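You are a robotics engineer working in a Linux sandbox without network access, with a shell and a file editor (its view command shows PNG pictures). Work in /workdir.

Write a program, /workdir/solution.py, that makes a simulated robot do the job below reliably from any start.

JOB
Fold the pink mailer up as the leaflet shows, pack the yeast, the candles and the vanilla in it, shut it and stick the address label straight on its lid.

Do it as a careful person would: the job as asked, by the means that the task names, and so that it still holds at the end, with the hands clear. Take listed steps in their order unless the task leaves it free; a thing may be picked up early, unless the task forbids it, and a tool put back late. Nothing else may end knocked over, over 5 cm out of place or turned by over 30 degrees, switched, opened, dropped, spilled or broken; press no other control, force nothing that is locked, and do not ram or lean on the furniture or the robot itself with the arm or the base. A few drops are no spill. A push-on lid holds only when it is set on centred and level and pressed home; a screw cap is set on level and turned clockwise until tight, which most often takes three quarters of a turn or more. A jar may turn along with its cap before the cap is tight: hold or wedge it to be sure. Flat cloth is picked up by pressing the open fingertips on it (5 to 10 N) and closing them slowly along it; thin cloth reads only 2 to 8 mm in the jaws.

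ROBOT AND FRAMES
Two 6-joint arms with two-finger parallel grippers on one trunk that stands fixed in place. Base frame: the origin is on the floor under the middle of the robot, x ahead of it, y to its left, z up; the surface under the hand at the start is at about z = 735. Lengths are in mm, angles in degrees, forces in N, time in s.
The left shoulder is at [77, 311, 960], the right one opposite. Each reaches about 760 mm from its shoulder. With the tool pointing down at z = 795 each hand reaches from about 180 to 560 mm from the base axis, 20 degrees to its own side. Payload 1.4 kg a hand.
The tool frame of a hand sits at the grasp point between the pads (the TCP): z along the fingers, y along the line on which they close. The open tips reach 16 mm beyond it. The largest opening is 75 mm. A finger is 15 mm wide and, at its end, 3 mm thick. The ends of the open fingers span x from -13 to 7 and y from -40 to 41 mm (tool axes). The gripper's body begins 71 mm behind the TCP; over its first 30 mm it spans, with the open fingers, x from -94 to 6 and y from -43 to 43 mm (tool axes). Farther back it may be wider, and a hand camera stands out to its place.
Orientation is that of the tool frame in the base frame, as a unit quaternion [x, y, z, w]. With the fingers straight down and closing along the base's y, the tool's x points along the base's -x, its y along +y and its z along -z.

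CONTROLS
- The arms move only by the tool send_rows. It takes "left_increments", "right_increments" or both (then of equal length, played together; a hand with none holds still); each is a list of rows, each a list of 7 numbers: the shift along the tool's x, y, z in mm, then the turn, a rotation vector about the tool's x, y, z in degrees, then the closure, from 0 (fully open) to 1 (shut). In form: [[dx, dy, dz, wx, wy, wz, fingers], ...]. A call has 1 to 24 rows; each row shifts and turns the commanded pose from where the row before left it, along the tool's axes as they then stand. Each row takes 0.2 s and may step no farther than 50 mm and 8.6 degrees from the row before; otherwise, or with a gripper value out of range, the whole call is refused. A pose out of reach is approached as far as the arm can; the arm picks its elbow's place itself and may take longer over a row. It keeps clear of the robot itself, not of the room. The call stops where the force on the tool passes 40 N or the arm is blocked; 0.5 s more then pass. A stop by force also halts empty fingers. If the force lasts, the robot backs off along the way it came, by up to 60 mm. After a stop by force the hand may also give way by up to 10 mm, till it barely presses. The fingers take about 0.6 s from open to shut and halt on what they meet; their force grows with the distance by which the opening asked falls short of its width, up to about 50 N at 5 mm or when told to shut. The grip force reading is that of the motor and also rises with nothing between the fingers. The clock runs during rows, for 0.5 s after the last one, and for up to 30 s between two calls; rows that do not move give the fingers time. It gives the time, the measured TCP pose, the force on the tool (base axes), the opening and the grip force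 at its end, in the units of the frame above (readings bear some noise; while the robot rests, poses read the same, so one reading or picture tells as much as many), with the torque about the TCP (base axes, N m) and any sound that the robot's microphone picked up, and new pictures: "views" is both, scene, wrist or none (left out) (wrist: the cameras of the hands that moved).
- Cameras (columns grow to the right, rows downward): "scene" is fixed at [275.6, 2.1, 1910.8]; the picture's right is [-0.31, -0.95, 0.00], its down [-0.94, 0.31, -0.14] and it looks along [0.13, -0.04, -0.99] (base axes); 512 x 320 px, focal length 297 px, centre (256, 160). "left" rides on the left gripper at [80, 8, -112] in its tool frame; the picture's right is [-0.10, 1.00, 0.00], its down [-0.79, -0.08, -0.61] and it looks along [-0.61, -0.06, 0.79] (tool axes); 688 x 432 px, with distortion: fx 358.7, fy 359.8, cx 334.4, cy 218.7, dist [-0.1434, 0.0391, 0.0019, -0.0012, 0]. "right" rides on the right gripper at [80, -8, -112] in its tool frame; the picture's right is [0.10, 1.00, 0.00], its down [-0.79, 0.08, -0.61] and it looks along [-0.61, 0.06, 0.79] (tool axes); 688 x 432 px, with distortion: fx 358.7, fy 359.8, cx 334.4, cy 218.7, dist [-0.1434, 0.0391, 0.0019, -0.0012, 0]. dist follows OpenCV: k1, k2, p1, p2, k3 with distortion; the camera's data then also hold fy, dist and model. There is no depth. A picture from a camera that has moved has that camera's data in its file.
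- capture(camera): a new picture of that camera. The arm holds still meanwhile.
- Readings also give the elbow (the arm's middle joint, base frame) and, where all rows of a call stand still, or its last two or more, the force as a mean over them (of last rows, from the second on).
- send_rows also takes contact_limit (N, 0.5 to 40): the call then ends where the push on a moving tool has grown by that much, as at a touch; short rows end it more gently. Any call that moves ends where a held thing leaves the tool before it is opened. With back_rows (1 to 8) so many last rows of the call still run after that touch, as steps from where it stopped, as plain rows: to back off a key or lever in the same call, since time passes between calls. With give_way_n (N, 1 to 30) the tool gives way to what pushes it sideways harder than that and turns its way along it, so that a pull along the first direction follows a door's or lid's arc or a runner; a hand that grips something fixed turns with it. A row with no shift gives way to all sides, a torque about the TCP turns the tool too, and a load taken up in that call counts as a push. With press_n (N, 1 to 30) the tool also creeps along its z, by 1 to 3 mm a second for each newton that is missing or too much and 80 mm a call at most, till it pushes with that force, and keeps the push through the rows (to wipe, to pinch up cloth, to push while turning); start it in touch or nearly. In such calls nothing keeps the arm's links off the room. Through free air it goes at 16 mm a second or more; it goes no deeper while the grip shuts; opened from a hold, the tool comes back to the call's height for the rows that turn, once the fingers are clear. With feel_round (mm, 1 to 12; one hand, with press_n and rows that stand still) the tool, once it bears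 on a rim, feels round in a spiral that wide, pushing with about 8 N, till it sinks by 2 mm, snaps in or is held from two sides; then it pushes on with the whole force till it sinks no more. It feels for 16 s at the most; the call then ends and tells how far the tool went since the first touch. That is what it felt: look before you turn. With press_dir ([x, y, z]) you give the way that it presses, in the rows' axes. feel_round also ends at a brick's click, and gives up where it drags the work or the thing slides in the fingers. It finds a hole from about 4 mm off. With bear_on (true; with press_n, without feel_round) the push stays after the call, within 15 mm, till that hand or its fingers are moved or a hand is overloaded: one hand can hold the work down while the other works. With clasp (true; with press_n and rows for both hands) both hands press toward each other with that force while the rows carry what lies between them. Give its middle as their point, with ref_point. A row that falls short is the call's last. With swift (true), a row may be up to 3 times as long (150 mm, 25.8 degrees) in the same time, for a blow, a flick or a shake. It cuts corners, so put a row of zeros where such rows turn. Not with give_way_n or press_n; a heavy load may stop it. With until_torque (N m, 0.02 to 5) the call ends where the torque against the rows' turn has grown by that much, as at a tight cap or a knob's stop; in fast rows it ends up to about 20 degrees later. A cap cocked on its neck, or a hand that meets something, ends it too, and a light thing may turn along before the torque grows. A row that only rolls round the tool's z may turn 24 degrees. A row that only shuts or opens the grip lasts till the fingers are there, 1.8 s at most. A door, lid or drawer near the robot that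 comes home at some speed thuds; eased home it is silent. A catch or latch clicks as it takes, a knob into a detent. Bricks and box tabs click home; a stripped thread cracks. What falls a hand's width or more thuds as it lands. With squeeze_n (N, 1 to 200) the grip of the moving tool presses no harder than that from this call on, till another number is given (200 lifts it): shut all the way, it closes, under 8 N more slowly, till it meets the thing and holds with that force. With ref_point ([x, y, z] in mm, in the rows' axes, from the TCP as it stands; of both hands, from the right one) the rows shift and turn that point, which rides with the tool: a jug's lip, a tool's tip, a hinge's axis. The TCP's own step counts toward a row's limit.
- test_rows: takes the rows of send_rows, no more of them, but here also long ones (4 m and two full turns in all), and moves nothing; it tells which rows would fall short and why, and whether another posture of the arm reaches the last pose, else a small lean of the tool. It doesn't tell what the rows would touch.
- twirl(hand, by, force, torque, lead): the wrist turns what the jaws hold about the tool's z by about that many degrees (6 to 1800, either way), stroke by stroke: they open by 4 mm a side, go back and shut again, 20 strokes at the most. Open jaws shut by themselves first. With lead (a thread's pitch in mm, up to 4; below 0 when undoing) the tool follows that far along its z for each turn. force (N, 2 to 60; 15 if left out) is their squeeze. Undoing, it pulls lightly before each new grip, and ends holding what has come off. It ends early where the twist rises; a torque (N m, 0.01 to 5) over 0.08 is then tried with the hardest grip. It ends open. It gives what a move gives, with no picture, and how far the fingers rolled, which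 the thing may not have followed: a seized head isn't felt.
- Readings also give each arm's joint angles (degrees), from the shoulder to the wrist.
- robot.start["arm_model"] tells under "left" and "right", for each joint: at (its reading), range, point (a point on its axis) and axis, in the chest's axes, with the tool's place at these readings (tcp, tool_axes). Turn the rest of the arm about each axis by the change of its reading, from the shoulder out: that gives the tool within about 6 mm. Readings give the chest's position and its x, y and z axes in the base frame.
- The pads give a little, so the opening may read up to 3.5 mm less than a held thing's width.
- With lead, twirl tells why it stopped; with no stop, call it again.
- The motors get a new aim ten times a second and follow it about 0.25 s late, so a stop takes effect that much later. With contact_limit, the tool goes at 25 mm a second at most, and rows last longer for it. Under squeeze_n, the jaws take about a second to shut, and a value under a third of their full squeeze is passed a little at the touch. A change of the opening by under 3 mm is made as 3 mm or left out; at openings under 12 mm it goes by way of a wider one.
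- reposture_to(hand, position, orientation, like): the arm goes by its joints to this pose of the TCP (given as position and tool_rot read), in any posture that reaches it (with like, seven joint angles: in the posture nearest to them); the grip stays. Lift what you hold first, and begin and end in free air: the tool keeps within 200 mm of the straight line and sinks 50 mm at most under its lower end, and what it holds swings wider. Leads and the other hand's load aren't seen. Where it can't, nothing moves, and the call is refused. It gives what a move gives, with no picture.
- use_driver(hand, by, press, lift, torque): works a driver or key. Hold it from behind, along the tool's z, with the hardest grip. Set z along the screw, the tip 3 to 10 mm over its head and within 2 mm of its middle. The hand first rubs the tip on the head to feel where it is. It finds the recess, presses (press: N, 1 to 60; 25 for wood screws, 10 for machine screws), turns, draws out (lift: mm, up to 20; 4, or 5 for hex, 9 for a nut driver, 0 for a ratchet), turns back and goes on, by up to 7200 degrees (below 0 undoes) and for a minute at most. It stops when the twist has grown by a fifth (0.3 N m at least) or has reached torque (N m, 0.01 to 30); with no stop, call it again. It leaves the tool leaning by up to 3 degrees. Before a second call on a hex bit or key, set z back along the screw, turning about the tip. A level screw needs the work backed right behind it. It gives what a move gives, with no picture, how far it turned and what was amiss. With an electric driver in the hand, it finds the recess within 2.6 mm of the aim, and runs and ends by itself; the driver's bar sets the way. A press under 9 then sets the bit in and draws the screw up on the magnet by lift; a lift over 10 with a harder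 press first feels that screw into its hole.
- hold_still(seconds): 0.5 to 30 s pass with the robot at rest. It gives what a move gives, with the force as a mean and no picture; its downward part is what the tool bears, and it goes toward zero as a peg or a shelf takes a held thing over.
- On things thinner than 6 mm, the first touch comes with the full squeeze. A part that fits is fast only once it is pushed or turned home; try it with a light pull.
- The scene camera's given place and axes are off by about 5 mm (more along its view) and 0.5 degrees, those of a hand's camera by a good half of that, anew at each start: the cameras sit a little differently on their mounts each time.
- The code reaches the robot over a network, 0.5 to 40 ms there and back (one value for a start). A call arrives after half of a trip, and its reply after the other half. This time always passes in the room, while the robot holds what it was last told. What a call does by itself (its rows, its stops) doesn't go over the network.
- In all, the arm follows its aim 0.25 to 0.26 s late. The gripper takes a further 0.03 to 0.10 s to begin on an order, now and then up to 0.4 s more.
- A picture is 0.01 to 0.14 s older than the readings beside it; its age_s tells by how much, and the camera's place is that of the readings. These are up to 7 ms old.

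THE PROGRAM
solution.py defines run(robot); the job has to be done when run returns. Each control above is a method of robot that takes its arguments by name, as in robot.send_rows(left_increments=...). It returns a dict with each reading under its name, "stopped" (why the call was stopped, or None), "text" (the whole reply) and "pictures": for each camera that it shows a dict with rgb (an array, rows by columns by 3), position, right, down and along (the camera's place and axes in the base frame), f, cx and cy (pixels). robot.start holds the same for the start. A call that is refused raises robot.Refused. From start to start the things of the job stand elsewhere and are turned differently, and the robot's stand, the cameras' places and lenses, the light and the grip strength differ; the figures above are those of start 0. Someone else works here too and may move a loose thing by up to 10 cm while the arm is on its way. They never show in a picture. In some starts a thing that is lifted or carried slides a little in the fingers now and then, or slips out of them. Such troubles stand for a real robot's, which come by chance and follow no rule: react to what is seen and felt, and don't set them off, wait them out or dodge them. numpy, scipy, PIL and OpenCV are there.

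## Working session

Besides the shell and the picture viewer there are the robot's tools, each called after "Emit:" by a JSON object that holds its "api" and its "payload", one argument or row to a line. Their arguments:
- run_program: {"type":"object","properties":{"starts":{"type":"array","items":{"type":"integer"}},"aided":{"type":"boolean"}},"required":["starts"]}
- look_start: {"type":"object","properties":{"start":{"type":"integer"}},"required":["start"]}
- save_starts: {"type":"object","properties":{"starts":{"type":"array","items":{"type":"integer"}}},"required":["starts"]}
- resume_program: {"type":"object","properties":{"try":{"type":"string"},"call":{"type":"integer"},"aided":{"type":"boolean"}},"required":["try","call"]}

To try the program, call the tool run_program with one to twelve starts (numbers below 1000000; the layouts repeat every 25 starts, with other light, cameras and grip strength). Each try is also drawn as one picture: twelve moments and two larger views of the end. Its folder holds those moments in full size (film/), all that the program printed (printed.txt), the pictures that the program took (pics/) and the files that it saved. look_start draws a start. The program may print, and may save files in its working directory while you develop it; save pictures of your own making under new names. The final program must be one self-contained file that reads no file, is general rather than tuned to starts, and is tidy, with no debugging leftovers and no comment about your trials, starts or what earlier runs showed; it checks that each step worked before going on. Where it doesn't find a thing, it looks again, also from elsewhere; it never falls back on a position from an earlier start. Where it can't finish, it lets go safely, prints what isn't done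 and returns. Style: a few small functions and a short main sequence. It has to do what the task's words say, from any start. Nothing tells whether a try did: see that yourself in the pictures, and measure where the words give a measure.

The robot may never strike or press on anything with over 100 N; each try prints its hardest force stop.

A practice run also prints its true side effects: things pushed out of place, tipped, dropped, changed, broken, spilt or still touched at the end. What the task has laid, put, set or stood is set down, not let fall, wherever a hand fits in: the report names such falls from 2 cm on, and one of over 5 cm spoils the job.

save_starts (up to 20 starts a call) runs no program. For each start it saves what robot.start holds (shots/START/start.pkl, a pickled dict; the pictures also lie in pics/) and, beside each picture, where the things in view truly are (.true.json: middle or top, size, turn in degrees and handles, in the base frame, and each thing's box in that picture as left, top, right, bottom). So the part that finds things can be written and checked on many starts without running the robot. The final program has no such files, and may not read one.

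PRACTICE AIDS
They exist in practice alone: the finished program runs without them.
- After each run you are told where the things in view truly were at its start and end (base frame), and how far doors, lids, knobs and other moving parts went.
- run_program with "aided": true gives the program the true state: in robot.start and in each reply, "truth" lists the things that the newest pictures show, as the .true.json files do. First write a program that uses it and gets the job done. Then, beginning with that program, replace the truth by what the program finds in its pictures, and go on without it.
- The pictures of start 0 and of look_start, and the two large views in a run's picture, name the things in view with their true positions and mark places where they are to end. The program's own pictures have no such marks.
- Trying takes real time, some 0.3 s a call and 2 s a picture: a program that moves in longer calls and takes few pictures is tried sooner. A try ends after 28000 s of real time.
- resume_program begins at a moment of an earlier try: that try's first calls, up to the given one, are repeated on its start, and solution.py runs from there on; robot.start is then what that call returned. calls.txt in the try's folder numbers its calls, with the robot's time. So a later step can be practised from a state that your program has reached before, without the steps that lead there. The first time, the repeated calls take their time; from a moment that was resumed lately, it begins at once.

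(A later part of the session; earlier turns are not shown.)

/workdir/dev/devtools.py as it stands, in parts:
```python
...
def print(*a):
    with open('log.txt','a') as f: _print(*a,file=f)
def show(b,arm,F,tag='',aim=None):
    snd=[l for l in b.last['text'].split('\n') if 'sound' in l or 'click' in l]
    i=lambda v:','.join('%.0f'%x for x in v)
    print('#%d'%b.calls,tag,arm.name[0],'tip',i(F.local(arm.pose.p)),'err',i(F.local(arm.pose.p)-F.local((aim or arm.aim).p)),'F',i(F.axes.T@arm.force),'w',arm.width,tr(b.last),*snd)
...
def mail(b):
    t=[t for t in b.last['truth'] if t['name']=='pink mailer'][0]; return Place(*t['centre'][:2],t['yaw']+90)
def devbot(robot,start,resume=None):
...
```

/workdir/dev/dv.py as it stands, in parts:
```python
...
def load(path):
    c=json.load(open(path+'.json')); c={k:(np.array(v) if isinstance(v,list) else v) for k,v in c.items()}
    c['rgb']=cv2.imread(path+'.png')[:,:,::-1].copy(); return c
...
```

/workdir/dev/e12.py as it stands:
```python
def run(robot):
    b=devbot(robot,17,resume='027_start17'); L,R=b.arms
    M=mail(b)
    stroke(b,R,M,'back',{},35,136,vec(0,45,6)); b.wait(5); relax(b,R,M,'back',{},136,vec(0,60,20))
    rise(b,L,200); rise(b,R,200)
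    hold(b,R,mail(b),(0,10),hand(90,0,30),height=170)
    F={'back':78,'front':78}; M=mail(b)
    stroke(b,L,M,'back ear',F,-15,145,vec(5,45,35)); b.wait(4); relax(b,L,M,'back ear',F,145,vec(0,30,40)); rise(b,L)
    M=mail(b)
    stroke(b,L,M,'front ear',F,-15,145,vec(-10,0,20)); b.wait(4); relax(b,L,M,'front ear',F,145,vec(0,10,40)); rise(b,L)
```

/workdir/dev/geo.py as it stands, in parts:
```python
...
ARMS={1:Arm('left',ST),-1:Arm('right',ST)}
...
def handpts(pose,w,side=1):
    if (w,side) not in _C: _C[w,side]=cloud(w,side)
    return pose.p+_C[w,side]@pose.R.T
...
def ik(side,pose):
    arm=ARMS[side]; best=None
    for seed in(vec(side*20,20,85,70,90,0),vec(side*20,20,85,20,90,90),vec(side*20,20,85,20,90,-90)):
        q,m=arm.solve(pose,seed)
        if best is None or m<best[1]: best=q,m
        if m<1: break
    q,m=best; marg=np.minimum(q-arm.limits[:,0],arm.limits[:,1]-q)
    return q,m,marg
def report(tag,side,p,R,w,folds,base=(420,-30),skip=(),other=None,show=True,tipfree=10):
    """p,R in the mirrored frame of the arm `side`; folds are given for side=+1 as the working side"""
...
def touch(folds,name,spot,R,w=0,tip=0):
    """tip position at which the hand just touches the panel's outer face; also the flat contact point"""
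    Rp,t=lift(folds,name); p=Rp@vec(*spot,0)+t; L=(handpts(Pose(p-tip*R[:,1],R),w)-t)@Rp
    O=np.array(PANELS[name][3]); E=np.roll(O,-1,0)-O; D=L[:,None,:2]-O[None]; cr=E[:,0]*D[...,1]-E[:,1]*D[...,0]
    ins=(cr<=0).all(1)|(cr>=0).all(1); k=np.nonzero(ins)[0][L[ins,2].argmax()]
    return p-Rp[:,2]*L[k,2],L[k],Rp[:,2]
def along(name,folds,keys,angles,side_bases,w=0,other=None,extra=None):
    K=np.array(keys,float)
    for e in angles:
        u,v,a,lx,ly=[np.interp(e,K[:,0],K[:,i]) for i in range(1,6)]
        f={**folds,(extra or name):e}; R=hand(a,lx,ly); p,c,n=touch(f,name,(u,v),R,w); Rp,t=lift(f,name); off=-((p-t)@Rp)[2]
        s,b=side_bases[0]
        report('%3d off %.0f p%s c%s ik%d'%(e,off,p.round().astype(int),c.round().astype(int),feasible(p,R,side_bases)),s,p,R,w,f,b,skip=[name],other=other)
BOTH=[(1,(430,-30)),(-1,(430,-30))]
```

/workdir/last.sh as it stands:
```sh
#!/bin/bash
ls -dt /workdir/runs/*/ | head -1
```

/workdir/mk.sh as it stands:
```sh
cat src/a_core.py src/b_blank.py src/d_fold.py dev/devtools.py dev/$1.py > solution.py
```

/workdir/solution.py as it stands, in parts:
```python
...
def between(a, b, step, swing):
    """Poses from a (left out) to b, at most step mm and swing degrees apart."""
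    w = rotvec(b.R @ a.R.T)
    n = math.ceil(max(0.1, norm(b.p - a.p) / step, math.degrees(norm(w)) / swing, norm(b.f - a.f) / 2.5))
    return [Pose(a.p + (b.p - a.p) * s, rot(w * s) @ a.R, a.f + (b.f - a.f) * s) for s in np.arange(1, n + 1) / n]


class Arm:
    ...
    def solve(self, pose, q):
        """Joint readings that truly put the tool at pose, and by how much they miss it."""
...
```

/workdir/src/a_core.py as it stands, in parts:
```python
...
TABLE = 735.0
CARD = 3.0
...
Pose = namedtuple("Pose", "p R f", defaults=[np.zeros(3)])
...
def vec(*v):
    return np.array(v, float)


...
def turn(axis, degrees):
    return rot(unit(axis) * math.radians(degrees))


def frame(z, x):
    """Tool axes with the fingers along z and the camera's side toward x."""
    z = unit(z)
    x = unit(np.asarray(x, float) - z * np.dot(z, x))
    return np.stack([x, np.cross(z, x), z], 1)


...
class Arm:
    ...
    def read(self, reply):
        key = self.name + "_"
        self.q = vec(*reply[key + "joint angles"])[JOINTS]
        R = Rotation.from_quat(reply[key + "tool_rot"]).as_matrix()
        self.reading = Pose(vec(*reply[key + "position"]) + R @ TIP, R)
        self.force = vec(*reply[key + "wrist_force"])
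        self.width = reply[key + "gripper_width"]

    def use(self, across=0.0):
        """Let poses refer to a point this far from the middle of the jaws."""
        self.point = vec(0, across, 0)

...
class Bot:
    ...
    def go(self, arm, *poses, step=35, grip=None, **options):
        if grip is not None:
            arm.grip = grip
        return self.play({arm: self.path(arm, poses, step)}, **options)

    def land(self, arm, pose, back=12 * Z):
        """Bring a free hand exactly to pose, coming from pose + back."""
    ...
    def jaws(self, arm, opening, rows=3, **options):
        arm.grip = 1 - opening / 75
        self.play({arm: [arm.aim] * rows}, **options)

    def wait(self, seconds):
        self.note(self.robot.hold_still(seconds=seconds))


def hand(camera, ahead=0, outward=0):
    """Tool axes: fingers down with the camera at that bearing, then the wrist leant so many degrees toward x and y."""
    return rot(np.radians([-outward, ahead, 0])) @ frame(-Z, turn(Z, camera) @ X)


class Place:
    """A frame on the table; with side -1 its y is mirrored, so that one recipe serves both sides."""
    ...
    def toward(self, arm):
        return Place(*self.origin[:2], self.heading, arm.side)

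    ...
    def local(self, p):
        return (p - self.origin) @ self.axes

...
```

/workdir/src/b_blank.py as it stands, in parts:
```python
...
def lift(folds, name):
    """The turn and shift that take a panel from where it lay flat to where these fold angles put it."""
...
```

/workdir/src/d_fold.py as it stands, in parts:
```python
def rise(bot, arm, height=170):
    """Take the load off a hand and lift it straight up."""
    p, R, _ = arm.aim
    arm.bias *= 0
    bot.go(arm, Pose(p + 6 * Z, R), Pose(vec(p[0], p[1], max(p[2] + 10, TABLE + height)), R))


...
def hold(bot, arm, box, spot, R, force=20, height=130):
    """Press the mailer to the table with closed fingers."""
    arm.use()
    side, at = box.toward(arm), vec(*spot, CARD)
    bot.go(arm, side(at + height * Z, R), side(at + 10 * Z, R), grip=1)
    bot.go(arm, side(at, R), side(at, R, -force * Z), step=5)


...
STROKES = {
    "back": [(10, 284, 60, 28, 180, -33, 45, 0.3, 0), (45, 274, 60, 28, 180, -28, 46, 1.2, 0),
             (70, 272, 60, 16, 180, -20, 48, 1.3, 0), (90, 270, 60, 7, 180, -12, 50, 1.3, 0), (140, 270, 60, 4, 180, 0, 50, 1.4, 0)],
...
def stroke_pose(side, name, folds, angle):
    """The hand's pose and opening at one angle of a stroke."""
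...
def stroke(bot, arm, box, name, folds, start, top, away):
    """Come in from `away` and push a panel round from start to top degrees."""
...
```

View /workdir/start0/pics/000_scene.png

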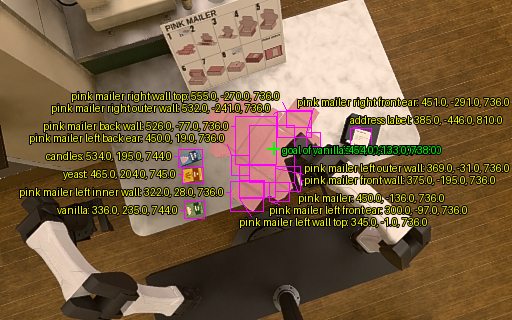

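```bash
cd /workdir && cat runs/027_start17/log.txt; cat runs/028_start17/log.txt; ls runs/027_start17 runs/027_start17/film; cat dev/e13.py
```

```text
resume 155.0 155.0
#66  r tip -96,-55,184 err -1,3,-0 F 2,1,-0 w 74.9 M416,-37,737 y2 t0 B=39 F=20 Li=21 Ri=21
#71 front 24 r tip -122,62,14 err 4,2,0 F -6,1,3 w 0.0 M419,-37,736 y2 t0 B=39 F=21
#72 front 37 r tip -121,62,18 err -3,2,-8 F -6,2,-0 w 0.0 M419,-37,736 y2 t0 B=39 F=25
#73 front 49 r tip -104,63,38 err 3,3,2 F -8,3,-1 w 0.0 M420,-37,736 y3 t0 B=39 F=46
#74 front 62 r tip -86,60,47 err 9,-0,4 F -7,5,4 w 0.0 M421,-37,736 y3 t0 B=39 F=65
#75 front 75 r tip -72,58,51 err 9,-2,4 F -4,3,-1 w 0.0 M421,-37,736 y3 t0 B=39 F=77
#76 front 87 r tip -66,57,51 err 3,-3,2 F -5,1,2 w 0.0 M421,-37,736 y3 t0 B=39 F=84
#77 front 100 r tip -57,57,51 err 1,-3,1 F -5,-1,0 w 0.0 M421,-37,736 y3 t0 B=39 F=94
#78 front 112 r tip -45,57,49 err 2,-3,1 F -5,-0,1 w 0.0 M421,-37,736 y3 t0 B=39 F=108
#79 front 125 r tip -34,62,44 err 3,2,1 F -5,1,1 w 0.0 M421,-37,736 y3 t0 B=39 F=122
#80 front 138 r tip -27,61,38 err 2,1,1 F -5,1,5 w 0.0 M421,-37,736 y3 t0 B=39 F=135
#81 front 138 r tip -26,61,37 err 2,1,0 F -3,2,6 w 0.0 M421,-37,736 y3 t0 B=39 F=136 eLF=-2 eRF=-2
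#82 front 138 r tip -26,61,37 err 2,1,0 F -3,-1,4 w 0.0 M421,-37,736 y3 t0 B=39 F=136 eLF=-2 eRF=-2
#85 front left r tip -106,60,65 err -2,0,0 F -1,1,-1 w 0.0 M421,-37,736 y3 t0 B=39 F=79
resume 198.5 198.5
runs/027_start17:
calls.txt
film
film.png
log.txt
printed.txt
solution.py
state.pkl

runs/027_start17/film:
00_114s.png
01_122s.png
02_130s.png
03_137s.png
04_146s.png
05_155s.png
06_155s.png
07_165s.png
08_174s.png
09_184s.png
10_196s.png
11_198s.png
import re
def run(robot):
    b=devbot(robot,17); L,R=b.arms
    def rowsto(poses):
        a=Pose(R.reading.p-R.reading.R@TIP,R.reading.R); out=[]
        for c in poses:
            c=Pose(c.p-c.R@TIP,c.R); out.append([*map(float,a.R.T@(c.p-a.p)),*map(float,np.degrees(rotvec(a.R.T@c.R))),0]); a=c
        return out
    first=True
    for z in(690,740,800,900):
      for Rr in((90,0,0),(90,0,20),(90,-20,25),(180,-25,0),(180,-45,0)):
        o=[]
        for y in(-250,-100,0,100):
            s=Place(0,0,0,-1); xs=np.arange(420,185,-10)
            r=robot.test_rows(right_increments=rowsto([s((x,-y,z-TABLE),hand(*Rr)) for x in xs]))
            t=r['text']
            if first and 'short' in t: print(t[:600]); first=False
            m=re.findall(r'row (\d+): ([^;]*);',t)
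            m=[(int(i),w) for i,w in m if int(i)>1]
            o.append('%d%s'%(xs[m[0][0]-1],'B' if 'body' in m[0][1] else m[0][1][:14]) if m else '-')
        print(z,Rr,*o)
```

```bash
cd /workdir && cat > tmp/r1.py <<'E'
exec(open('dev/geo.py').read()); exec(open('src/d_fold.py').read())
def chk(name,folds,angles,away,bases):
    for side,b in bases:
        pl=Place(*b,0,side); o=[]
        p,R,_=stroke_pose(pl,name,folds,angles[0])[0]; near=p+pl.axes@away
        for tag,P in [('hi',Pose(vec(*near[:2],max(near[2]+10,TABLE+130)),R)),('near',Pose(near,R))]+[(a,stroke_pose(pl,name,folds,a)[0]) for a in angles]:
            q,m,marg=ik(side,P); o.append('%s:%s'%(tag,'X%.0f'%m if m>1 else '%d@%d'%(marg.min(),marg.argmin())))
        print(name,side,b,*o)
chk('back',{},[35,50,70,90,110,136],vec(0,45,6),[(-1,(421,-37)),(-1,(400,-37)),(-1,(380,-37)),(1,(400,-37))])
print(ARMS[1].limits)
E
python3 tmp/r1.py
```

```text
back -1 (421, -37) hi:27@2 near:30@2 35:30@2 50:47@4 70:44@4 90:41@4 110:40@4 136:39@4
back -1 (400, -37) hi:46@4 near:46@4 35:49@4 50:47@4 70:44@4 90:41@4 110:40@4 136:39@4
back -1 (380, -37) hi:46@4 near:46@4 35:49@4 50:48@4 70:45@4 90:41@4 110:40@4 136:39@2
back 1 (400, -37) hi:45@2 near:47@2 35:41@2 50:53@4 70:50@4 90:46@4 110:45@4 136:44@4
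[[-148.  173.]
 [ -88.  118.]
 [   2.  175.]
 [ -88.   88.]
 [   2.  178.]
 [-118.  118.]]
```

View /workdir/runs/027_start17/film/11_198s.png

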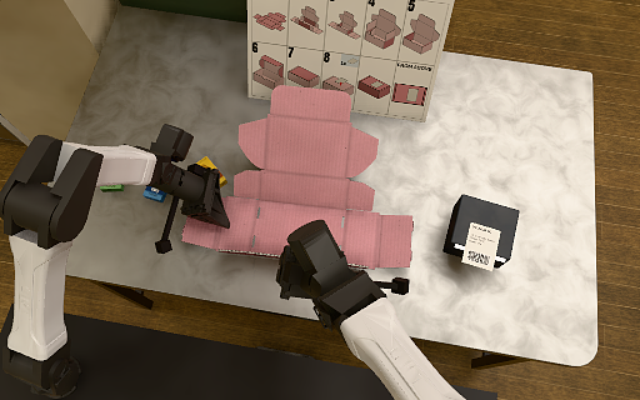

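```bash
cd /workdir && tail -8 runs/028_start17/printed.txt; grep -n '"back":' -A1 runs/028_start17/solution.py | tail -4; diff runs/028_start17/solution.py solution.py | head; python3 - <<'E'
import pickle
exec(open('dev/geo.py').read()); exec(open('src/d_fold.py').read())
s=pickle.load(open('runs/027_start17/state.pkl','rb')); k=max(s); print(k,s[k][2]); d=s[k][1]; print(d['q_aim'],d['cal'])
a=ARMS[-1]; a.__dict__.update(d)
pl=Place(421,-37,3,-1); p,R,_=stroke_pose(pl,'back',{},35)[0]; near=p+pl.axes@vec(0,45,6)
q=a.q_aim
for P in between(a.aim,Pose(vec(*near[:2],max(near[2]+10,TABLE+130)),R),35,6):
    q,m=a.solve(P,q); print(P.p,q,round(m,1))
E
```

```text
    return self.play({arm: self.path(arm, poses, step)}, **options)
           ~~~~~~~~~^^^^^^^^^^^^^^^^^^^^^^^^^^^^^^^^^^^^^^^^^^^^^^^
  File "solution.py", line 194, in play
    rows = {arm: arm.rows(poses) for arm, poses in paths.items()}
                 ~~~~~~~~^^^^^^^
  File "solution.py", line 165, in rows
    raise Failed(f"the {self.name} hand does not reach {pose.p.round()}")
<run_path>.Failed: the right hand does not reach [ 674. -129.  865.]
--
382:    if name == "back":
383:        R, t = lift({"back": angle, "lid": min(8, angle / 6)}, "flap")
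384-    elif name == "side":
198.5 89
[ 40.  -10.1 132.7  25.9  82.2 -50.5] [ 0.  -1.   0.5 -0.9  1.3  0.3 -1.8  3.4  1.7 -2.6 -0.5  4.9  0.1  0.  -0. ]
[ 336.7 -102.4  902.5] [ 34.9  -5.7 129.3  25.   78.  -49.2] 0.0
[ 359.2 -104.1  900. ] [ 30.5  -1.1 125.4  24.6  74.2 -47.3] 0.0
[ 381.7 -105.9  897.5] [ 26.6   3.6 121.2  24.5  70.7 -45. ] 0.0
[ 404.2 -107.7  895.1] [ 23.2   8.4 116.6  24.6  67.5 -42.2] 0.0
[ 426.7 -109.4  892.6] [ 20.2  13.2 111.6  25.1  64.5 -39.1] 0.0
[ 449.2 -111.2  890.1] [ 17.6  18.  106.3  25.7  61.8 -35.6] 0.0
[ 471.7 -113.   887.7] [ 15.3  22.9 100.7  26.5  59.4 -31.8] 0.0
[ 494.2 -114.7  885.2] [ 13.2  27.8  94.8  27.4  57.1 -27.7] 0.0
[ 516.7 -116.5  882.7] [ 11.4  32.8  88.4  28.5  55.  -23.3] 0.0
[ 539.2 -118.3  880.3] [  9.8  37.8  81.7  29.7  53.  -18.6] 0.0
[ 561.7 -120.   877.8] [  8.3  43.1  74.4  31.2  51.3 -13.6] 0.0
[ 584.2 -121.8  875.3] [ 7.  48.6 66.4 32.8 49.7 -8.4] 0.0
[ 606.7 -123.6  872.9] [ 5.9 54.5 57.3 34.9 48.4 -2.9] 0.0
[ 629.2 -125.3  870.4] [ 4.8 61.4 46.2 37.9 47.2  2.9] 0.1
[ 651.7 -127.1  867.9] [ 3.9 71.1 29.3 43.8 46.2  8.8] 0.0
[ 674.2 -128.9  865.5] [ 3.2 80.2 13.3 49.1 45.5 15.1] 15.5
```

```bash
cd /workdir && cat > tmp/r2.py <<'E'
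exec(open('dev/geo.py').read())
for keys in ([(10,284,60,180,-45,42),(45,274,60,180,-39,44),(70,272,60,180,-25,48),(90,270,60,180,-12,50),(140,270,60,180,0,50)],):
    K=np.array(keys,float)
    for e in (12,25,35,45,58,70,80,90):
        u,v,a,lx,ly=[np.interp(e,K[:,0],K[:,i]) for i in range(1,6)]
        f={'back':e,'lid':min(8,e/6)}; R=hand(a,lx,ly); p,c,n=touch(f,'flap',(u,v),R); Rp,t=lift(f,'flap'); off=-((p-t)@Rp)[2]
        report('%3d off %.0f p%s c%s'%(e,off,p.round().astype(int),c.round().astype(int)),-1,p,R,0,f,(430,-37),skip=['flap'])
E
python3 tmp/r2.py
```

```text
 12 off 95 p[301  60 -40] c[279  82  95] miss 8 q [  8 107   5  14  59  25] marg 3@2 wrist [ 607 -257  841] table:-50 lid:1 wing+:4
 25 off 89 p[299  60  24] c[292  80  89] miss 2 q [ 8 97  6 20 58 25] marg 4@2 wrist [ 613 -260  909] wing+:0 lid:7 table:19
 35 off 86 p[286  60  71] c[275  72  86] miss 0 q [ 8 79 31 15 57 24] marg 29@2 wrist [ 607 -262  957] wing+:0 lid:23 back ear+:43
 45 off 84 p[265  60 112] c[291  74  84] miss 0 q [ 8 68 44 15 56 24] marg 42@2 wrist [ 593 -265 1000] wing+:14 lid:38 back ear+:69
 58 off 44 p[198  60 172] c[297  78  44] miss 0 q [ 8 50 62 21 52 24] marg 49@4 wrist [ 552 -274 1065] lid:36 wing+:41 back ear+:132
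 70 off 28 p[143  60 199] c[300  76  28] miss 0 q [ 7 41 71 28 48 23] marg 46@4 wrist [ 523 -281 1095] lid:31 wing+:37 back:142
 80 off 16 p[ 96  60 209] c[301  75  16] miss 0 q [ 8 35 77 35 46 21] marg 43@4 wrist [ 501 -284 1107] lid:26 wing+:36 back:141
 90 off 7 p[ 50  60 210] c[303  76   7] miss 0 q [ 8 31 84 40 43 19] marg 41@4 wrist [ 481 -287 1106] lid:24 wing+:35 back:140
```

```bash
cd /workdir && python3 - <<'E'
s=open('src/d_fold.py').read()
s=s.replace('''[(10, 284, 60, 28, 180, -33, 45, 0.3, 0), (45, 274, 60, 28, 180, -28, 46, 1.2, 0),''','''[(10, 284, 60, 28, 180, -33, 45, 0.3, 0), (45, 258, 60, 24, 180, -30, 48, 1.2, 0),''')
open('tmp/d_fold_try.py','w').write(s)
E
cat > tmp/r3.py <<'E'
import pickle
exec(open('dev/geo.py').read()); exec(open('tmp/d_fold_try.py').read())
s=pickle.load(open('runs/027_start17/state.pkl','rb')); k=max(s); d=s[k][1]
a=ARMS[-1]; a.__dict__.update(d)
pl=Place(421,-37,3,-1)
for st in (39,42,45):
  p,R,_=stroke_pose(pl,'back',{},st)[0]; near=p+pl.axes@vec(0,35,6)
  q=a.q_aim
  for P in between(a.aim,Pose(vec(*near[:2],max(near[2]+10,TABLE+130)),R),35,6)+[Pose(near,R),Pose(p,R)]:
    q,m=a.solve(P,q)
    if m>.3 or q[2]<35: print(st,P.p,q,round(m,1))
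  report('x',-1,pl.local(p),hand(180,-30,48),0,{'back':39,'lid':0},(421,-37))
E
python3 tmp/r3.py
```

```text
x miss 0 q [ 6 63 53 21 48 23] marg 45@4 wrist [ 579 -280 1011] flap:0 lid:9 wing+:16
x miss 0 q [ 6 59 57 20 48 23] marg 45@4 wrist [ 570 -280 1019] flap:0 lid:10 wing+:18
x miss 0 q [ 7 56 62 18 48 23] marg 45@4 wrist [ 561 -280 1026] flap:8 lid:16 wing+:25
```

```bash
cd /workdir && cp tmp/d_fold_try.py src/d_fold.py && python3 - <<'E'
s=open('dev/e12.py').read()
s=s.replace("stroke(b,R,M,'back',{},35,136,vec(0,45,6))","stroke(b,R,M,'back',{},40,136,vec(3,40,0))")
open('dev/e12.py','w').write(s)
E
sh mk.sh e12
```

```text
(no output)
```

Emit:
{"api": "resume_program", "payload": {
  "try": "027_start17",
  "call": 89,
  "aided": true
}}

```text
start 17: the program ran to its end; ended at 291 s after 58 calls; force stops 0; side effects: mo box is still touched; picture: runs/029_start17/film.png
truly, at the start (base frame, mm): pink mailer middle [386.0, -38.0, 736.0], turned -91.0 degrees; yeast middle [507.0, 184.0, 745.0], turned 140.0 degrees; pink mailer inside top [390.0, -38.0, 738.0], turned -91.0 degrees; candles middle [479.0, 285.0, 744.0], turned 82.0 degrees; vanilla middle [474.0, 392.0, 744.0], turned 102.0 degrees; address label middle [432.0, -404.0, 810.0], turned -98.0 degrees; pink mailer left inner wall middle [389.0, 170.0, 736.0], turned to 0.0 degrees (shut 90.0, open 0.0); pink mailer left wall top middle [388.0, 133.0, 736.0], turned to 0.0 degrees (shut 90.0, open 0.0); pink mailer left outer wall middle [388.0, 95.0, 736.0], turned to 0.0 degrees (shut 90.0, open 0.0); pink mailer left front ear middle [293.0, 86.0, 736.0], turned to -0.0 degrees (shut 90.0, open 0.0); pink mailer left back ear middle [482.0, 83.0, 736.0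], turned to 0.0 degrees (shut 90.0, open 0.0); label feeder middle [472.0, -409.0, 772.0], turned -98.0 degrees; pink mailer left lid wing middle [578.0, 72.0, 736.0], turned to 0.0 degrees (shut 90.0, open 0.0); pink mailer front wall middle [290.0, -37.0, 736.0], turned to 0.0 degrees (shut 90.0, open 0.0); pink mailer back wall middle [482.0, -40.0, 736.0], turned to -0.0 degrees (shut 90.0, open 0.0); pink mailer right inner wall middle [383.0, -246.0, 736.0], turned to 0.0 degrees (shut 90.0, open 0.0)
truly, at the end (base frame, mm): pink mailer middle [445.0, -62.0, 736.0], turned -95.0 degrees; yeast middle [551.0, 184.0, 745.0], turned 177.0 degrees; pink mailer inside top [449.0, -62.0, 738.0], turned -95.0 degrees; address label middle [432.0, -404.0, 810.0], turned -98.0 degrees; pink mailer front wall middle [377.0, -56.0, 770.0], turned to 79.2 degrees (shut 90.0, open 0.0); pink mailer back wall middle [521.0, -68.0, 768.0], turned to 64.8 degrees (shut 90.0, open 0.0); pink mailer right outer wall middle [434.0, -194.0, 737.0], turned to 0.7 degrees (shut 90.0, open 0.0); pink mailer left back ear middle [505.0, 34.0, 778.0], turned to 77.9 degrees (shut 90.0, open 0.0); pink mailer right front ear middle [366.0, -178.0, 769.0], turned to -1.2 degrees (shut 90.0, open 0.0); pink mailer right back ear middle [510.0, -190.0, 766.0], turned to -1.3 degrees (shut 90.0, open 0.0); pink mailer left outer wall middle [457.0, 71.0, 737.0], turned to 0.1 degrees (shut 90.0, open 0.0); pink mailer left front ear middle [392.0, 66.0, 770.0], turned to 8.0 degrees (shut 90.0, open 0.0); pink mailer lid middle [561.0, -72.0, 853.0], turned to 0.3 degrees (shut 90.0, open 0.0); pink mailer right wall top middle [430.0, -232.0, 737.0], turned to 0.3 degrees (shut 90.0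, open 0.0); pink mailer right lid wing middle [551.0, -184.0, 854.0], turned to -0.0 degrees (shut 90.0, open 0.0); pink mailer left wall top middle [460.0, 108.0, 737.0], turned to 1.2 degrees (shut 90.0, open 0.0)
truly, parts that move: pink mailer left inner wall turns from 90 (shut) to 0 (open) degrees: 0 at the start, 0 to 20.6 on the way, 20.6 at the end; pink mailer left wall top turns from 90 (shut) to 0 (open) degrees: 0 at the start, 0 to 3.1 on the way, 1.2 at the end; pink mailer left outer wall turns from 90 (shut) to 0 (open) degrees: 0 at the start, -4 to 2.1 on the way, 0.1 at the end; pink mailer left front ear turns from 90 (shut) to 0 (open) degrees: -0 at the start, -1.2 to 20.8 on the way, 8 at the end; pink mailer left back ear turns from 90 (shut) to 0 (open) degrees: 0 at the start, -1.9 to 139.7 on the way, 77.9 at the end; pink mailer left lid wing turns from 90 (shut) to 0 (open) degrees: 0 at the start, 0 to 0 on the way, -0 at the end; pink mailer front wall turns from 90 (shut) to 0 (open) degrees: 0 at the start, 0 to 105.8 on the way, 79.2 at the end; pink mailer back wall turns from 90 (shut) to 0 (open) degrees: -0 at the start, -0 to 109.5 on the way, 64.8 at the end
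```

```bash
cd /workdir && cat $(./last.sh)/log.txt
```

```text
resume 198.5 198.5
#92 back 53 r tip 185,66,163 err -0,6,-0 F 0,4,-0 w 0.0 M422,-36,742 y4 t3 F=79 Li=21 Lo=2
#93 back 67 r tip 139,57,197 err -2,-3,1 F 5,4,0 w 0.0 M422,-36,748 y4 t5 F=79 Li=21 Lo=2 Lt=3 lid=3
#94 back 81 r tip 85,58,206 err -2,-2,-3 F 4,1,1 w 0.0 M422,-36,740 y4 t2 F=79 Li=21 Lo=2 lid=5
#95 back 94 r tip 32,56,211 err -1,-4,3 F 3,-0,-0 w 0.0 M422,-36,740 y4 t2 F=79 Li=21 Lo=2 lid=6
#96 back 108 r tip -16,59,198 err -0,-1,3 F 2,0,0 w 0.0 M422,-37,736 y4 t0 B=110 Li=21 lid=6
#97 back 122 r tip -61,59,171 err -0,-1,0 F 2,0,0 w 0.0 M422,-37,736 y4 t0 Li=21 lid=6
#98 back 136 r tip -97,60,138 err 1,0,2 F 2,1,0 w 0.0 M422,-37,736 y4 t0 Li=21 lid=9
#99 back 136 r tip -98,59,135 err -0,-1,-1 F -0,-0,1 w 0.0 M422,-37,736 y4 t0 Li=21 lid=9
#100 back 136 r tip -97,60,135 err 1,0,-1 F 3,-0,0 w 0.0 M422,-37,736 y4 t0 Li=21 lid=9
#103 back left r tip 145,120,215 err -0,0,1 F -6,-1,-1 w 0.0 M422,-37,736 y4 t0 F=79 Li=21
#110 back ear -1 l tip 68,140,21 err -6,0,-6 F 4,1,-2 w 0.0 M422,-36,736 y4 t0 B=76 F=79 Li=21 eLB=8
#111 back ear 11 l tip 65,140,30 err 1,0,-1 F 5,-0,-2 w 0.0 M422,-36,736 y4 t0 B=76 F=79 Li=21 eLB=14
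#112 back ear 25 l tip 55,135,38 err 1,-2,6 F 3,1,-1 w 0.0 M422,-36,736 y4 t0 B=79 F=79 Li=21 eLB=27
#113 back ear 38 l tip 44,132,33 err -2,-1,-1 F 3,1,-2 w 0.0 M422,-36,736 y4 t0 B=79 F=79 Li=21 eLB=40
#114 back ear 51 l tip 38,125,36 err 0,-1,1 F 3,1,-2 w 0.0 M422,-36,736 y4 t0 B=79 F=79 Li=21 eLB=51
#115 back ear 65 l tip 33,117,37 err 1,-1,0 F 2,0,-2 w 0.0 M422,-36,736 y4 t0 B=79 F=79 Li=21 eLB=64
#116 back ear 78 l tip 29,109,38 err 1,0,0 F 3,0,-2 w 0.0 M422,-36,736 y4 t0 B=79 F=79 Li=21 eLB=75
#117 back ear 91 l tip 27,99,39 err 1,-1,1 F 1,1,-1 w 0.0 M422,-36,736 y4 t0 B=77 F=79 Li=21 eLB=90
#118 back ear 105 l tip 29,90,39 err 2,1,1 F 0,0,-2 w 0.0 M422,-36,736 y4 t0 B=73 F=79 Li=21 eLB=101
#119 back ear 118 l tip 32,79,39 err 3,-1,2 F 2,1,-1 w 0.0 M422,-36,736 y4 t0 B=70 F=79 Li=21 eLB=115
#120 back ear 131 l tip 35,71,37 err 1,1,1 F 0,1,2 w 0.0 M422,-36,736 y4 t0 B=68 F=79 eLB=126
#121 back ear 145 l tip 45,62,39 err 4,-0,4 F -2,1,3 w 0.0 M422,-36,736 y4 t0 B=64 F=79 eLB=140
#122 back ear 145 l tip 40,63,34 err -1,-0,-1 F 1,0,0 w 0.0 M422,-36,736 y4 t0 B=64 F=79 eLB=137
#123 back ear 145 l tip 39,65,31 err -2,3,-4 F -0,0,-2 w 0.0 M422,-36,736 y4 t0 B=64 F=79 eLB=135
#126 back ear left l tip 29,142,76 err -1,-1,-1 F 1,-1,0 w 0.0 M422,-36,736 y4 t0 B=64 F=79 Li=21 eLB=78
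#130 front ear -1 l tip -77,135,25 err 3,-1,3 F 0,0,-3 w 0.0 M422,-36,736 y4 t0 B=64 F=79 Li=21 eLB=78
#131 front ear 11 l tip -69,135,26 err 3,-4,3 F -2,1,2 w 0.0 M422,-36,736 y4 t0 B=64 F=85 Li=21 eLB=78 eLF=4
#132 front ear 25 l tip -63,135,27 err 0,-4,1 F -2,0,1 w 0.0 M422,-36,736 y4 t0 B=64 F=90 Li=21 eLB=78 eLF=8
#133 front ear 38 l tip -57,137,27 err -5,0,-1 F -2,1,1 w 0.0 M422,-36,736 y4 t0 B=64 F=93 Li=21 eLB=78 eLF=13
#134 front ear 51 l tip -52,136,26 err -9,4,-3 F -4,2,1 w 0.0 M422,-36,736 y4 t0 B=64 F=96 Li=21 eLB=78 eLF=21
#135 front ear 65 l tip -49,135,27 err -15,10,-4 F -7,5,7 w 0.0 M422,-36,737 y4 t0 B=64 F=100 Li=21 eLB=78 eLF=21
#136 front ear 78 l tip -35,126,24 err -7,10,-9 F -6,8,5 w 0.0 M430,-40,738 y0 t1 B=64 F=102 Li=21 Lo=-3 Lt=2 eLB=78 eLF=21
#137 front ear 91 l tip -36,119,25 err -11,14,-9 F -9,10,3 w 0.0 M430,-40,738 y0 t1 B=64 F=105 Li=21 Lo=-4 Lt=3 eLB=78 eLF=21
#138 front ear 105 l tip -29,95,30 err -5,2,-3 F -7,10,3 w 0.0 M438,-45,738 y-4 t1 B=64 F=105 Li=21 Lo=-4 Lt=3 eLB=78 eLF=20
#139 front ear 118 l tip -29,92,31 err -3,10,-2 F -5,13,4 w 0.0 M438,-46,738 y-4 t1 B=64 F=105 Li=21 Lo=-4 Lt=3 eLB=78 eLF=20
#140 front ear 131 l tip -21,80,30 err 11,8,-2 F -5,15,4 w 0.0 M445,-56,738 y-6 t1 B=65 F=105 Li=21 Lo=-4 Lt=3 eLB=78 eLF=19
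#141 front ear 145 l tip -22,77,31 err 17,13,0 F -2,17,3 w 0.0 M446,-57,738 y-6 t1 B=65 F=106 Li=21 Lo=-4 Lt=3 eLB=78 eLF=18
#142 front ear 145 l tip -58,11,47 err -20,-52,17 F -1,1,0 w 0.0 M445,-62,736 y-5 t0 B=65 F=80 eLB=78 eLF=7
#143 front ear 145 l tip -30,51,41 err 9,-13,11 F -0,-1,1 w 0.0 M445,-62,736 y-5 t0 B=65 F=98 Li=21 eLB=78 eLF=7
#146 front ear left l tip -32,130,71 err -1,-0,-1 F -0,-0,-2 w 0.0 M445,-62,736 y-5 t0 B=65 F=79 Li=21 eLB=78 eLF=8
```

View /workdir/runs/029_start17/film.png

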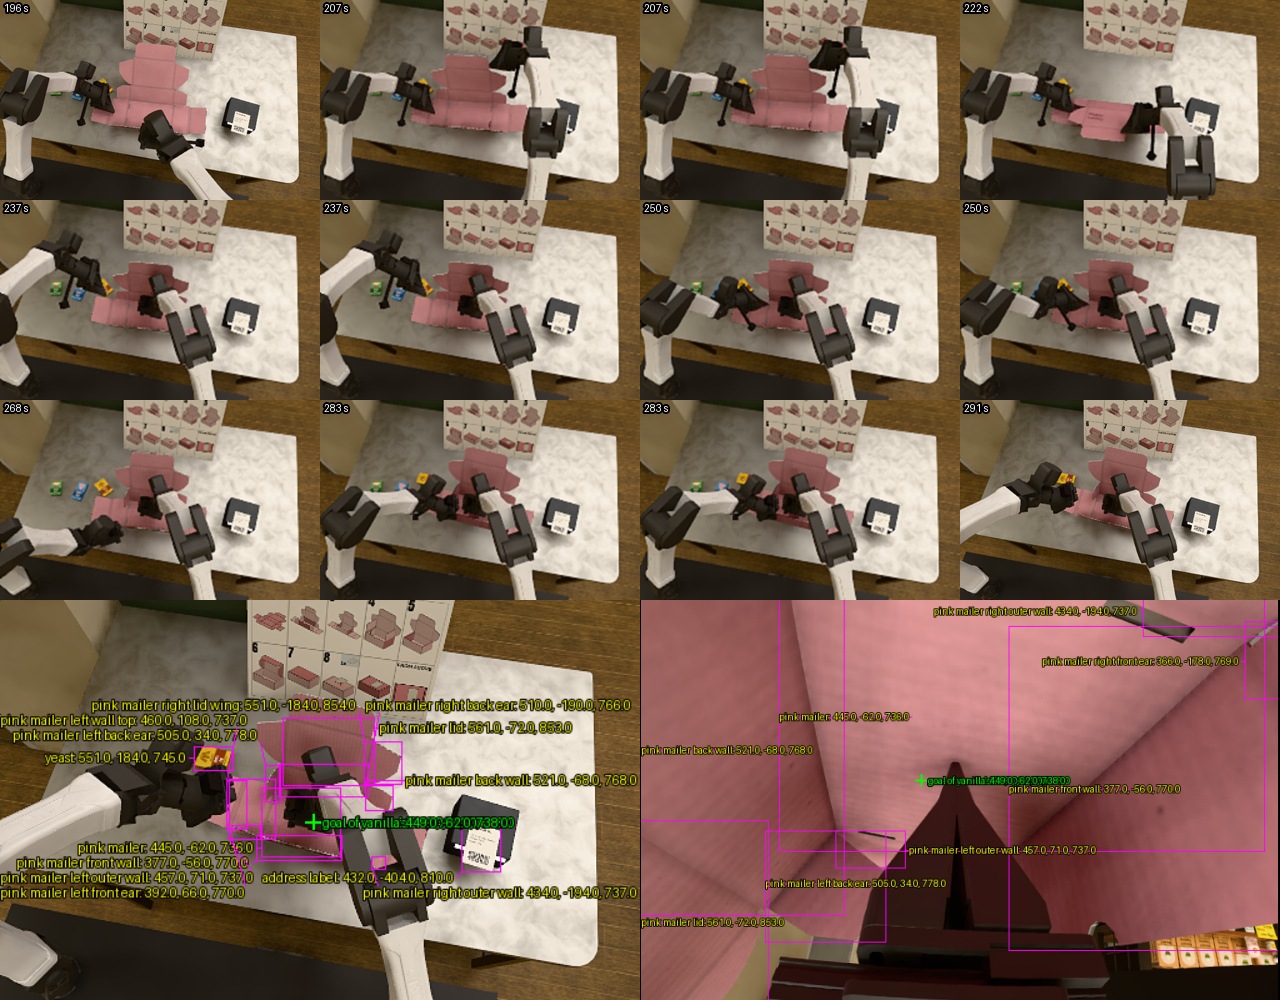

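```bash
cd /workdir
cat > tmp/r4.py <<'E'
exec(open('dev/geo.py').read())
def mir(P): return P*[1,-1,1]
for lean in(0,10,-10):
  for side,b in((1,(400,-30)),(-1,(400,-30))):
    hp=Pose(vec(5,70,3),hand(90,0,30)); other=mir(handpts(hp,0))
    for e in(0,45,90,140):
        f={'front':84,'back':70,('back ear',1):78,('front ear',1):e}
        R,t=lift(f,('front ear',1)); R0=turn(Z,lean)@frame(X,-Y)
        report('lean%d s%d e%d'%(lean,side,e),side,R@vec(-110,120,1.5)+t,R@R0,3 if e else 40,f,b,skip=[('front ear',1)],other=other)
E
python3 tmp/r4.py
```

```text
lean0 s1 e0 miss 27 q [ 33  19 126  29  93 115] marg 3@5 wrist [ 308  136 1028] front:28 table:49 outer+:51
lean0 s1 e45 miss 0 q [ 31  28 111  35  93  76] marg 41@5 wrist [ 358  115 1034] front:20 back ear+:50 outer+:51
lean0 s1 e90 miss 0 q [36 36 97 41 94 36] marg 46@3 wrist [ 378   65 1036] front:20 back ear+:38 base:52
lean0 s1 e140 miss 0 q [44 39 92 44 94 -6] marg 44@3 wrist [ 353   11 1033] front:5 other:10 base:51
lean0 s-1 e0 miss 0 q [ 22  14 133  26  92 112] marg 5@5 wrist [ 308 -196 1028] front:28 table:49 outer+:51
lean0 s-1 e45 miss 0 q [ 22  23 119  32  92  67] marg 50@5 wrist [ 358 -175 1034] front:20 back ear+:50 outer+:51
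lean0 s-1 e90 miss 0 q [ 28  30 107  37  93  28] marg 51@3 wrist [ 378 -125 1036] front:20 back ear+:38 base:52
lean0 s-1 e140 miss 0 q [ 37  32 105  38  94 -13] marg 50@3 wrist [ 353  -71 1033] front:5 other:10 base:51
lean10 s1 e0 miss 47 q [ 38  23 119  39 102 115] marg 3@5 wrist [ 307   93 1033] front:25 table:51 outer+:52
lean10 s1 e45 miss 0 q [ 36  26 113  34 104  81] marg 36@5 wrist [ 327   85 1035] front:16 outer+:53 back ear+:55
lean10 s1 e90 miss 0 q [ 39  29 108  29 100  38] marg 58@3 wrist [ 335   65 1036] front:16 back ear+:47 base:54
lean10 s1 e140 miss 0 q [ 44  30 106  28  93  -7] marg 60@3 wrist [ 325   44 1034] front:3 other:26 base:52
lean10 s-1 e0 miss 13 q [ 28  17 128  34 102 115] marg 3@5 wrist [ 307 -153 1033] front:25 table:51 outer+:52
lean10 s-1 e45 miss 0 q [ 28  20 123  28 102  72] marg 45@5 wrist [ 327 -145 1035] front:16 outer+:53 back ear+:55
lean10 s-1 e90 miss 0 q [ 31  23 119  24  98  30] marg 56@2 wrist [ 335 -125 1036] front:16 back ear+:47 base:54
lean10 s-1 e140 miss 0 q [ 36  24 118  23  91 -14] marg 57@2 wrist [ 325 -104 1034] front:3 other:26 base:52
lean-10 s1 e0 miss 9 q [ 27  18 132  20  84 115] marg 3@5 wrist [ 309  178 1017] front:30 table:48 outer+:49
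lean-10 s1 e45 miss 0 q [ 26  31 108  38  83  71] marg 46@5 wrist [ 388  145 1025] front:22 back ear+:45 outer+:49
lean-10 s1 e90 miss 0 q [33 44 85 54 88 33] marg 33@3 wrist [ 421   65 1029] front:21 back ear+:28 lid:36
lean-10 s1 e140 miss 0 q [44 49 76 60 95 -5] marg 27@3 wrist [ 381  -21 1024] other:3 front:7 base:49
lean-10 s-1 e0 miss 0 q [ 16  14 137  20  82 106] marg 11@5 wrist [ 309 -238 1017] front:30 table:48 outer+:49
lean-10 s-1 e45 miss 0 q [ 17  27 114  37  83  62] marg 51@3 wrist [ 388 -205 1025] front:22 back ear+:45 outer+:49
lean-10 s-1 e90 miss 0 q [26 38 96 50 88 26] marg 38@3 wrist [ 421 -125 1029] front:21 back ear+:28 lid:36
lean-10 s-1 e140 miss 0 q [ 38  41  91  52  96 -11] marg 35@3 wrist [ 381  -39 1024] other:3 front:7 base:49
```

```bash
cd /workdir && cat >> src/d_fold.py <<'E'


def turn_ear(bot, arm, box):
    """Take a front ear by its top edge and turn it in well past square."""
    side = box.toward(arm)

    def at(angle, above=0):
        R, t = lift({"front": 84, ("front ear", 1): angle}, ("front ear", 1))
        return side(R @ vec(-112 - above, 121, CARD / 2) + t, R @ frame(X, -Y))

    arm.use()
    bot.go(arm, at(20, 90), grip=0.3)
    bot.land(arm, at(20), 35 * Z)
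    bot.jaws(arm, 0, squeeze_n=20)
    show(bot, arm, side, 'gripped')
    for angles in ((35, 50, 65, 80), (95, 110), (125, 140), (146,)):
        bot.go(arm, *map(at, angles))
        show(bot, arm, side, 'ear %d' % angles[-1])
    bot.wait(4)
    bot.go(arm, *map(at, (125, 105, 85)))
    bot.jaws(arm, 22, squeeze_n=200)
    bot.go(arm, at(85, 40), at(85, 100))
    show(bot, arm, side, 'ear left')
E
cat > dev/e14.py <<'E'
def run(robot):
    b=devbot(robot,17,resume='029_start17'); L,R=b.arms
    rise(b,R,200)
    hold(b,R,mail(b),(5,70),hand(90,0,30),height=170)
    turn_ear(b,L,mail(b))
    M=mail(b)
    stroke(b,L,M,'side',{},14,270,vec(0,25,0))
E
sh mk.sh e14; cat > tmp/r5.py <<'E'
exec(open('dev/geo.py').read()); exec(open('src/d_fold.py').read())
def mir(P): return P*[1,-1,1]
other=mir(handpts(Pose(vec(5,70,3),hand(90,0,30)),0))
pl=Place(0,0,0)
for a in (14,22,37,52,67,82,97,112,130,150,180,210,240,270):
    P,w=stroke_pose(pl,'side',{},a); outer=np.clip(a-22,0,90); top=max(0,a-outer-22)*90/158
    f={'front':80,'back':68,('back ear',1):85,('front ear',1):85,('outer',1):outer,('top',1):top,('inner',1):a-outer-top}
    report('%d p%s w%d'%(a,pl.local(P.p).round(),w),1,pl.local(P.p),P.R,round(w),f,(422,-36),other=other)
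E
python3 tmp/r5.py; grep -n "^12[5-8]" runs/029_start17/calls.txt | cut -c1-150
```

```text
14 p[  0. 238.   4.] w0 miss 0 q [  3  33 123   0  67   8] marg 51@2 wrist [384 307 962] inner+:0 table:7 top+:63
22 p[  0. 236.   8.] w0 miss 0 q [  3  32 123   0  67   8] marg 51@2 wrist [384 305 966] inner+:0 table:11 top+:62
37 p[  0. 225.  43.] w0 miss 0 q [  6  26 123   7  69  11] marg 52@2 wrist [ 382  288 1004] inner+:0 table:47 top+:59
52 p[  0. 205.  73.] w0 miss 0 q [ 10  21 121  12  72  14] marg 54@2 wrist [ 379  262 1036] inner+:0 top+:56 outer+:63
67 p[  0. 179.  99.] w0 miss 0 q [ 16  18 116  18  78  19] marg 58@2 wrist [ 377  222 1066] inner+:0 top+:56 outer+:62
82 p[  0. 148. 116.] w0 miss 0 q [ 22  18 111  23  85  24] marg 63@2 wrist [ 374  177 1087] inner+:0 top+:55 outer+:62
97 p[  1. 152. 119.] w70 miss 0 q [ 25  17 112  23  91  25] marg 63@2 wrist [ 362  158 1092] inner+:1 top+:56 outer+:63
112 p[  1. 119. 120.] w70 miss 0 q [ 29  20 107  25  93  29] marg 63@3 wrist [ 362  126 1093] inner+:3 top+:56 outer+:62
130 p[  1. 103. 113.] w70 miss 0 q [ 31  22 106  24  94  30] marg 63@3 wrist [ 362  110 1086] inner+:5 top+:53 outer+:57
150 p[  1.  89. 100.] w70 miss 0 q [ 33  25 105  22  95  32] marg 65@3 wrist [ 362   96 1073] inner+:7 top+:35 outer+:38
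180 p[ 2. 74. 71.] w62 miss 0 q [ 33  28 109  12  91  33] marg 66@2 wrist [ 363  102 1039] outer+:5 top+:6 inner+:7
210 p[ 2. 75. 44.] w56 miss 0 q [ 33  32 111   7  91  33] marg 64@2 wrist [ 363  103 1012] outer+:4 inner+:5 back ear+:5
240 p[ 1. 84. 27.] w39 miss 0 q [ 35  35 108  10  97  33] marg 66@2 wrist [ 361   83 1001] inner+:2 back ear+:4 front ear+:4
270 p[ 0. 95. 20.] w12 miss 0 q [ 36  37 104  16 105  34] marg 70@2 wrist [360  59 997] inner+:0 front ear+:0 top+:2
125:125 260.2 s send_rows
126:126 261.2 s send_rows
127:127 262.5 s send_rows
128:128 267.5 s send_rows
```

Emit:
{"api": "resume_program", "payload": {
  "try": "029_start17",
  "call": 127,
  "aided": true
}}

```text
start 17: the program ran to its end; ended at 328 s after 40 calls; force stops 1, the hardest at 45 N; side effects: mo box left side is still touched; mo box left roll is still touched; mo box left inner is still touched; picture: runs/030_start17/film.png
truly, at the start (base frame, mm): pink mailer middle [386.0, -38.0, 736.0], turned -91.0 degrees; yeast middle [507.0, 184.0, 745.0], turned 140.0 degrees; pink mailer inside top [390.0, -38.0, 738.0], turned -91.0 degrees; candles middle [479.0, 285.0, 744.0], turned 82.0 degrees; vanilla middle [474.0, 392.0, 744.0], turned 102.0 degrees; address label middle [432.0, -404.0, 810.0], turned -98.0 degrees; pink mailer left inner wall middle [389.0, 170.0, 736.0], turned to 0.0 degrees (shut 90.0, open 0.0); pink mailer left wall top middle [388.0, 133.0, 736.0], turned to 0.0 degrees (shut 90.0, open 0.0); pink mailer left outer wall middle [388.0, 95.0, 736.0], turned to 0.0 degrees (shut 90.0, open 0.0); pink mailer left front ear middle [293.0, 86.0, 736.0], turned to -0.0 degrees (shut 90.0, open 0.0); pink mailer left back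 ear middle [482.0, 83.0, 736.0], turned to 0.0 degrees (shut 90.0, open 0.0); label feeder middle [472.0, -409.0, 772.0], turned -98.0 degrees; pink mailer left lid wing middle [578.0, 72.0, 736.0], turned to 0.0 degrees (shut 90.0, open 0.0); pink mailer front wall middle [290.0, -37.0, 736.0], turned to 0.0 degrees (shut 90.0, open 0.0); pink mailer back wall middle [482.0, -40.0, 736.0], turned to -0.0 degrees (shut 90.0, open 0.0); pink mailer right inner wall middle [383.0, -246.0, 736.0], turned to 0.0 degrees (shut 90.0, open 0.0)
truly, at the end (base frame, mm): pink mailer middle [442.0, -75.0, 736.0], turned -90.0 degrees; yeast middle [511.0, 185.0, 745.0], turned 140.0 degrees; pink mailer inside top [446.0, -75.0, 738.0], turned -90.0 degrees; candles middle [479.0, 285.0, 744.0], turned 82.0 degrees; vanilla middle [474.0, 392.0, 744.0], turned 102.0 degrees; address label middle [432.0, -404.0, 810.0], turned -98.0 degrees; pink mailer left wall top middle [442.0, 18.0, 809.0], turned to 7.5 degrees (shut 90.0, open 0.0); pink mailer left inner wall middle [442.0, -13.0, 797.0], turned to 106.0 degrees (shut 90.0, open 0.0); pink mailer left outer wall middle [442.0, 21.0, 771.0], turned to 93.2 degrees (shut 90.0, open 0.0); pink mailer left front ear middle [400.0, 12.0, 774.0], turned to 106.4 degrees (shut 90.0, open 0.0); pink mailer left back ear middle [493.0, 16.0, 778.0], turned to 96.9 degrees (shut 90.0, open 0.0); pink mailer front wall middle [374.0, -75.0, 770.0], turned to 78.6 degrees (shut 90.0, open 0.0); pink mailer back wall middle [518.0, -75.0, 768.0], turned to 65.0 degrees (shut 90.0, open 0.0); pink mailer right outer wall middle [442.0, -208.0, 737.0], turned to 0.2 degrees (shut 90.0, open 0.0); pink mailer right front ear middle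 [374.0, -198.0, 769.0], turned to -1.2 degrees (shut 90.0, open 0.0); pink mailer right back ear middle [518.0, -198.0, 766.0], turned to -1.2 degrees (shut 90.0, open 0.0)
truly, parts that move: pink mailer left inner wall turns from 90 (shut) to 0 (open) degrees: 0 at the start, 0 to 110.3 on the way, 106 at the end; pink mailer left wall top turns from 90 (shut) to 0 (open) degrees: 0 at the start, 0 to 13.7 on the way, 7.5 at the end; pink mailer left outer wall turns from 90 (shut) to 0 (open) degrees: 0 at the start, 0 to 93.2 on the way, 93.2 at the end; pink mailer left front ear turns from 90 (shut) to 0 (open) degrees: -0 at the start, -1.2 to 145.2 on the way, 106.4 at the end; pink mailer left back ear turns from 90 (shut) to 0 (open) degrees: 0 at the start, -1.9 to 139.7 on the way, 96.9 at the end; pink mailer left lid wing turns from 90 (shut) to 0 (open) degrees: 0 at the start, 0 to 0 on the way, -0 at the end; pink mailer front wall turns from 90 (shut) to 0 (open) degrees: 0 at the start, 0 to 83.9 on the way, 78.6 at the end; pink mailer back wall turns from 90 (shut) to 0 (open) degrees: -0 at the start, -0 to 109.5 on the way, 65 at the end
```

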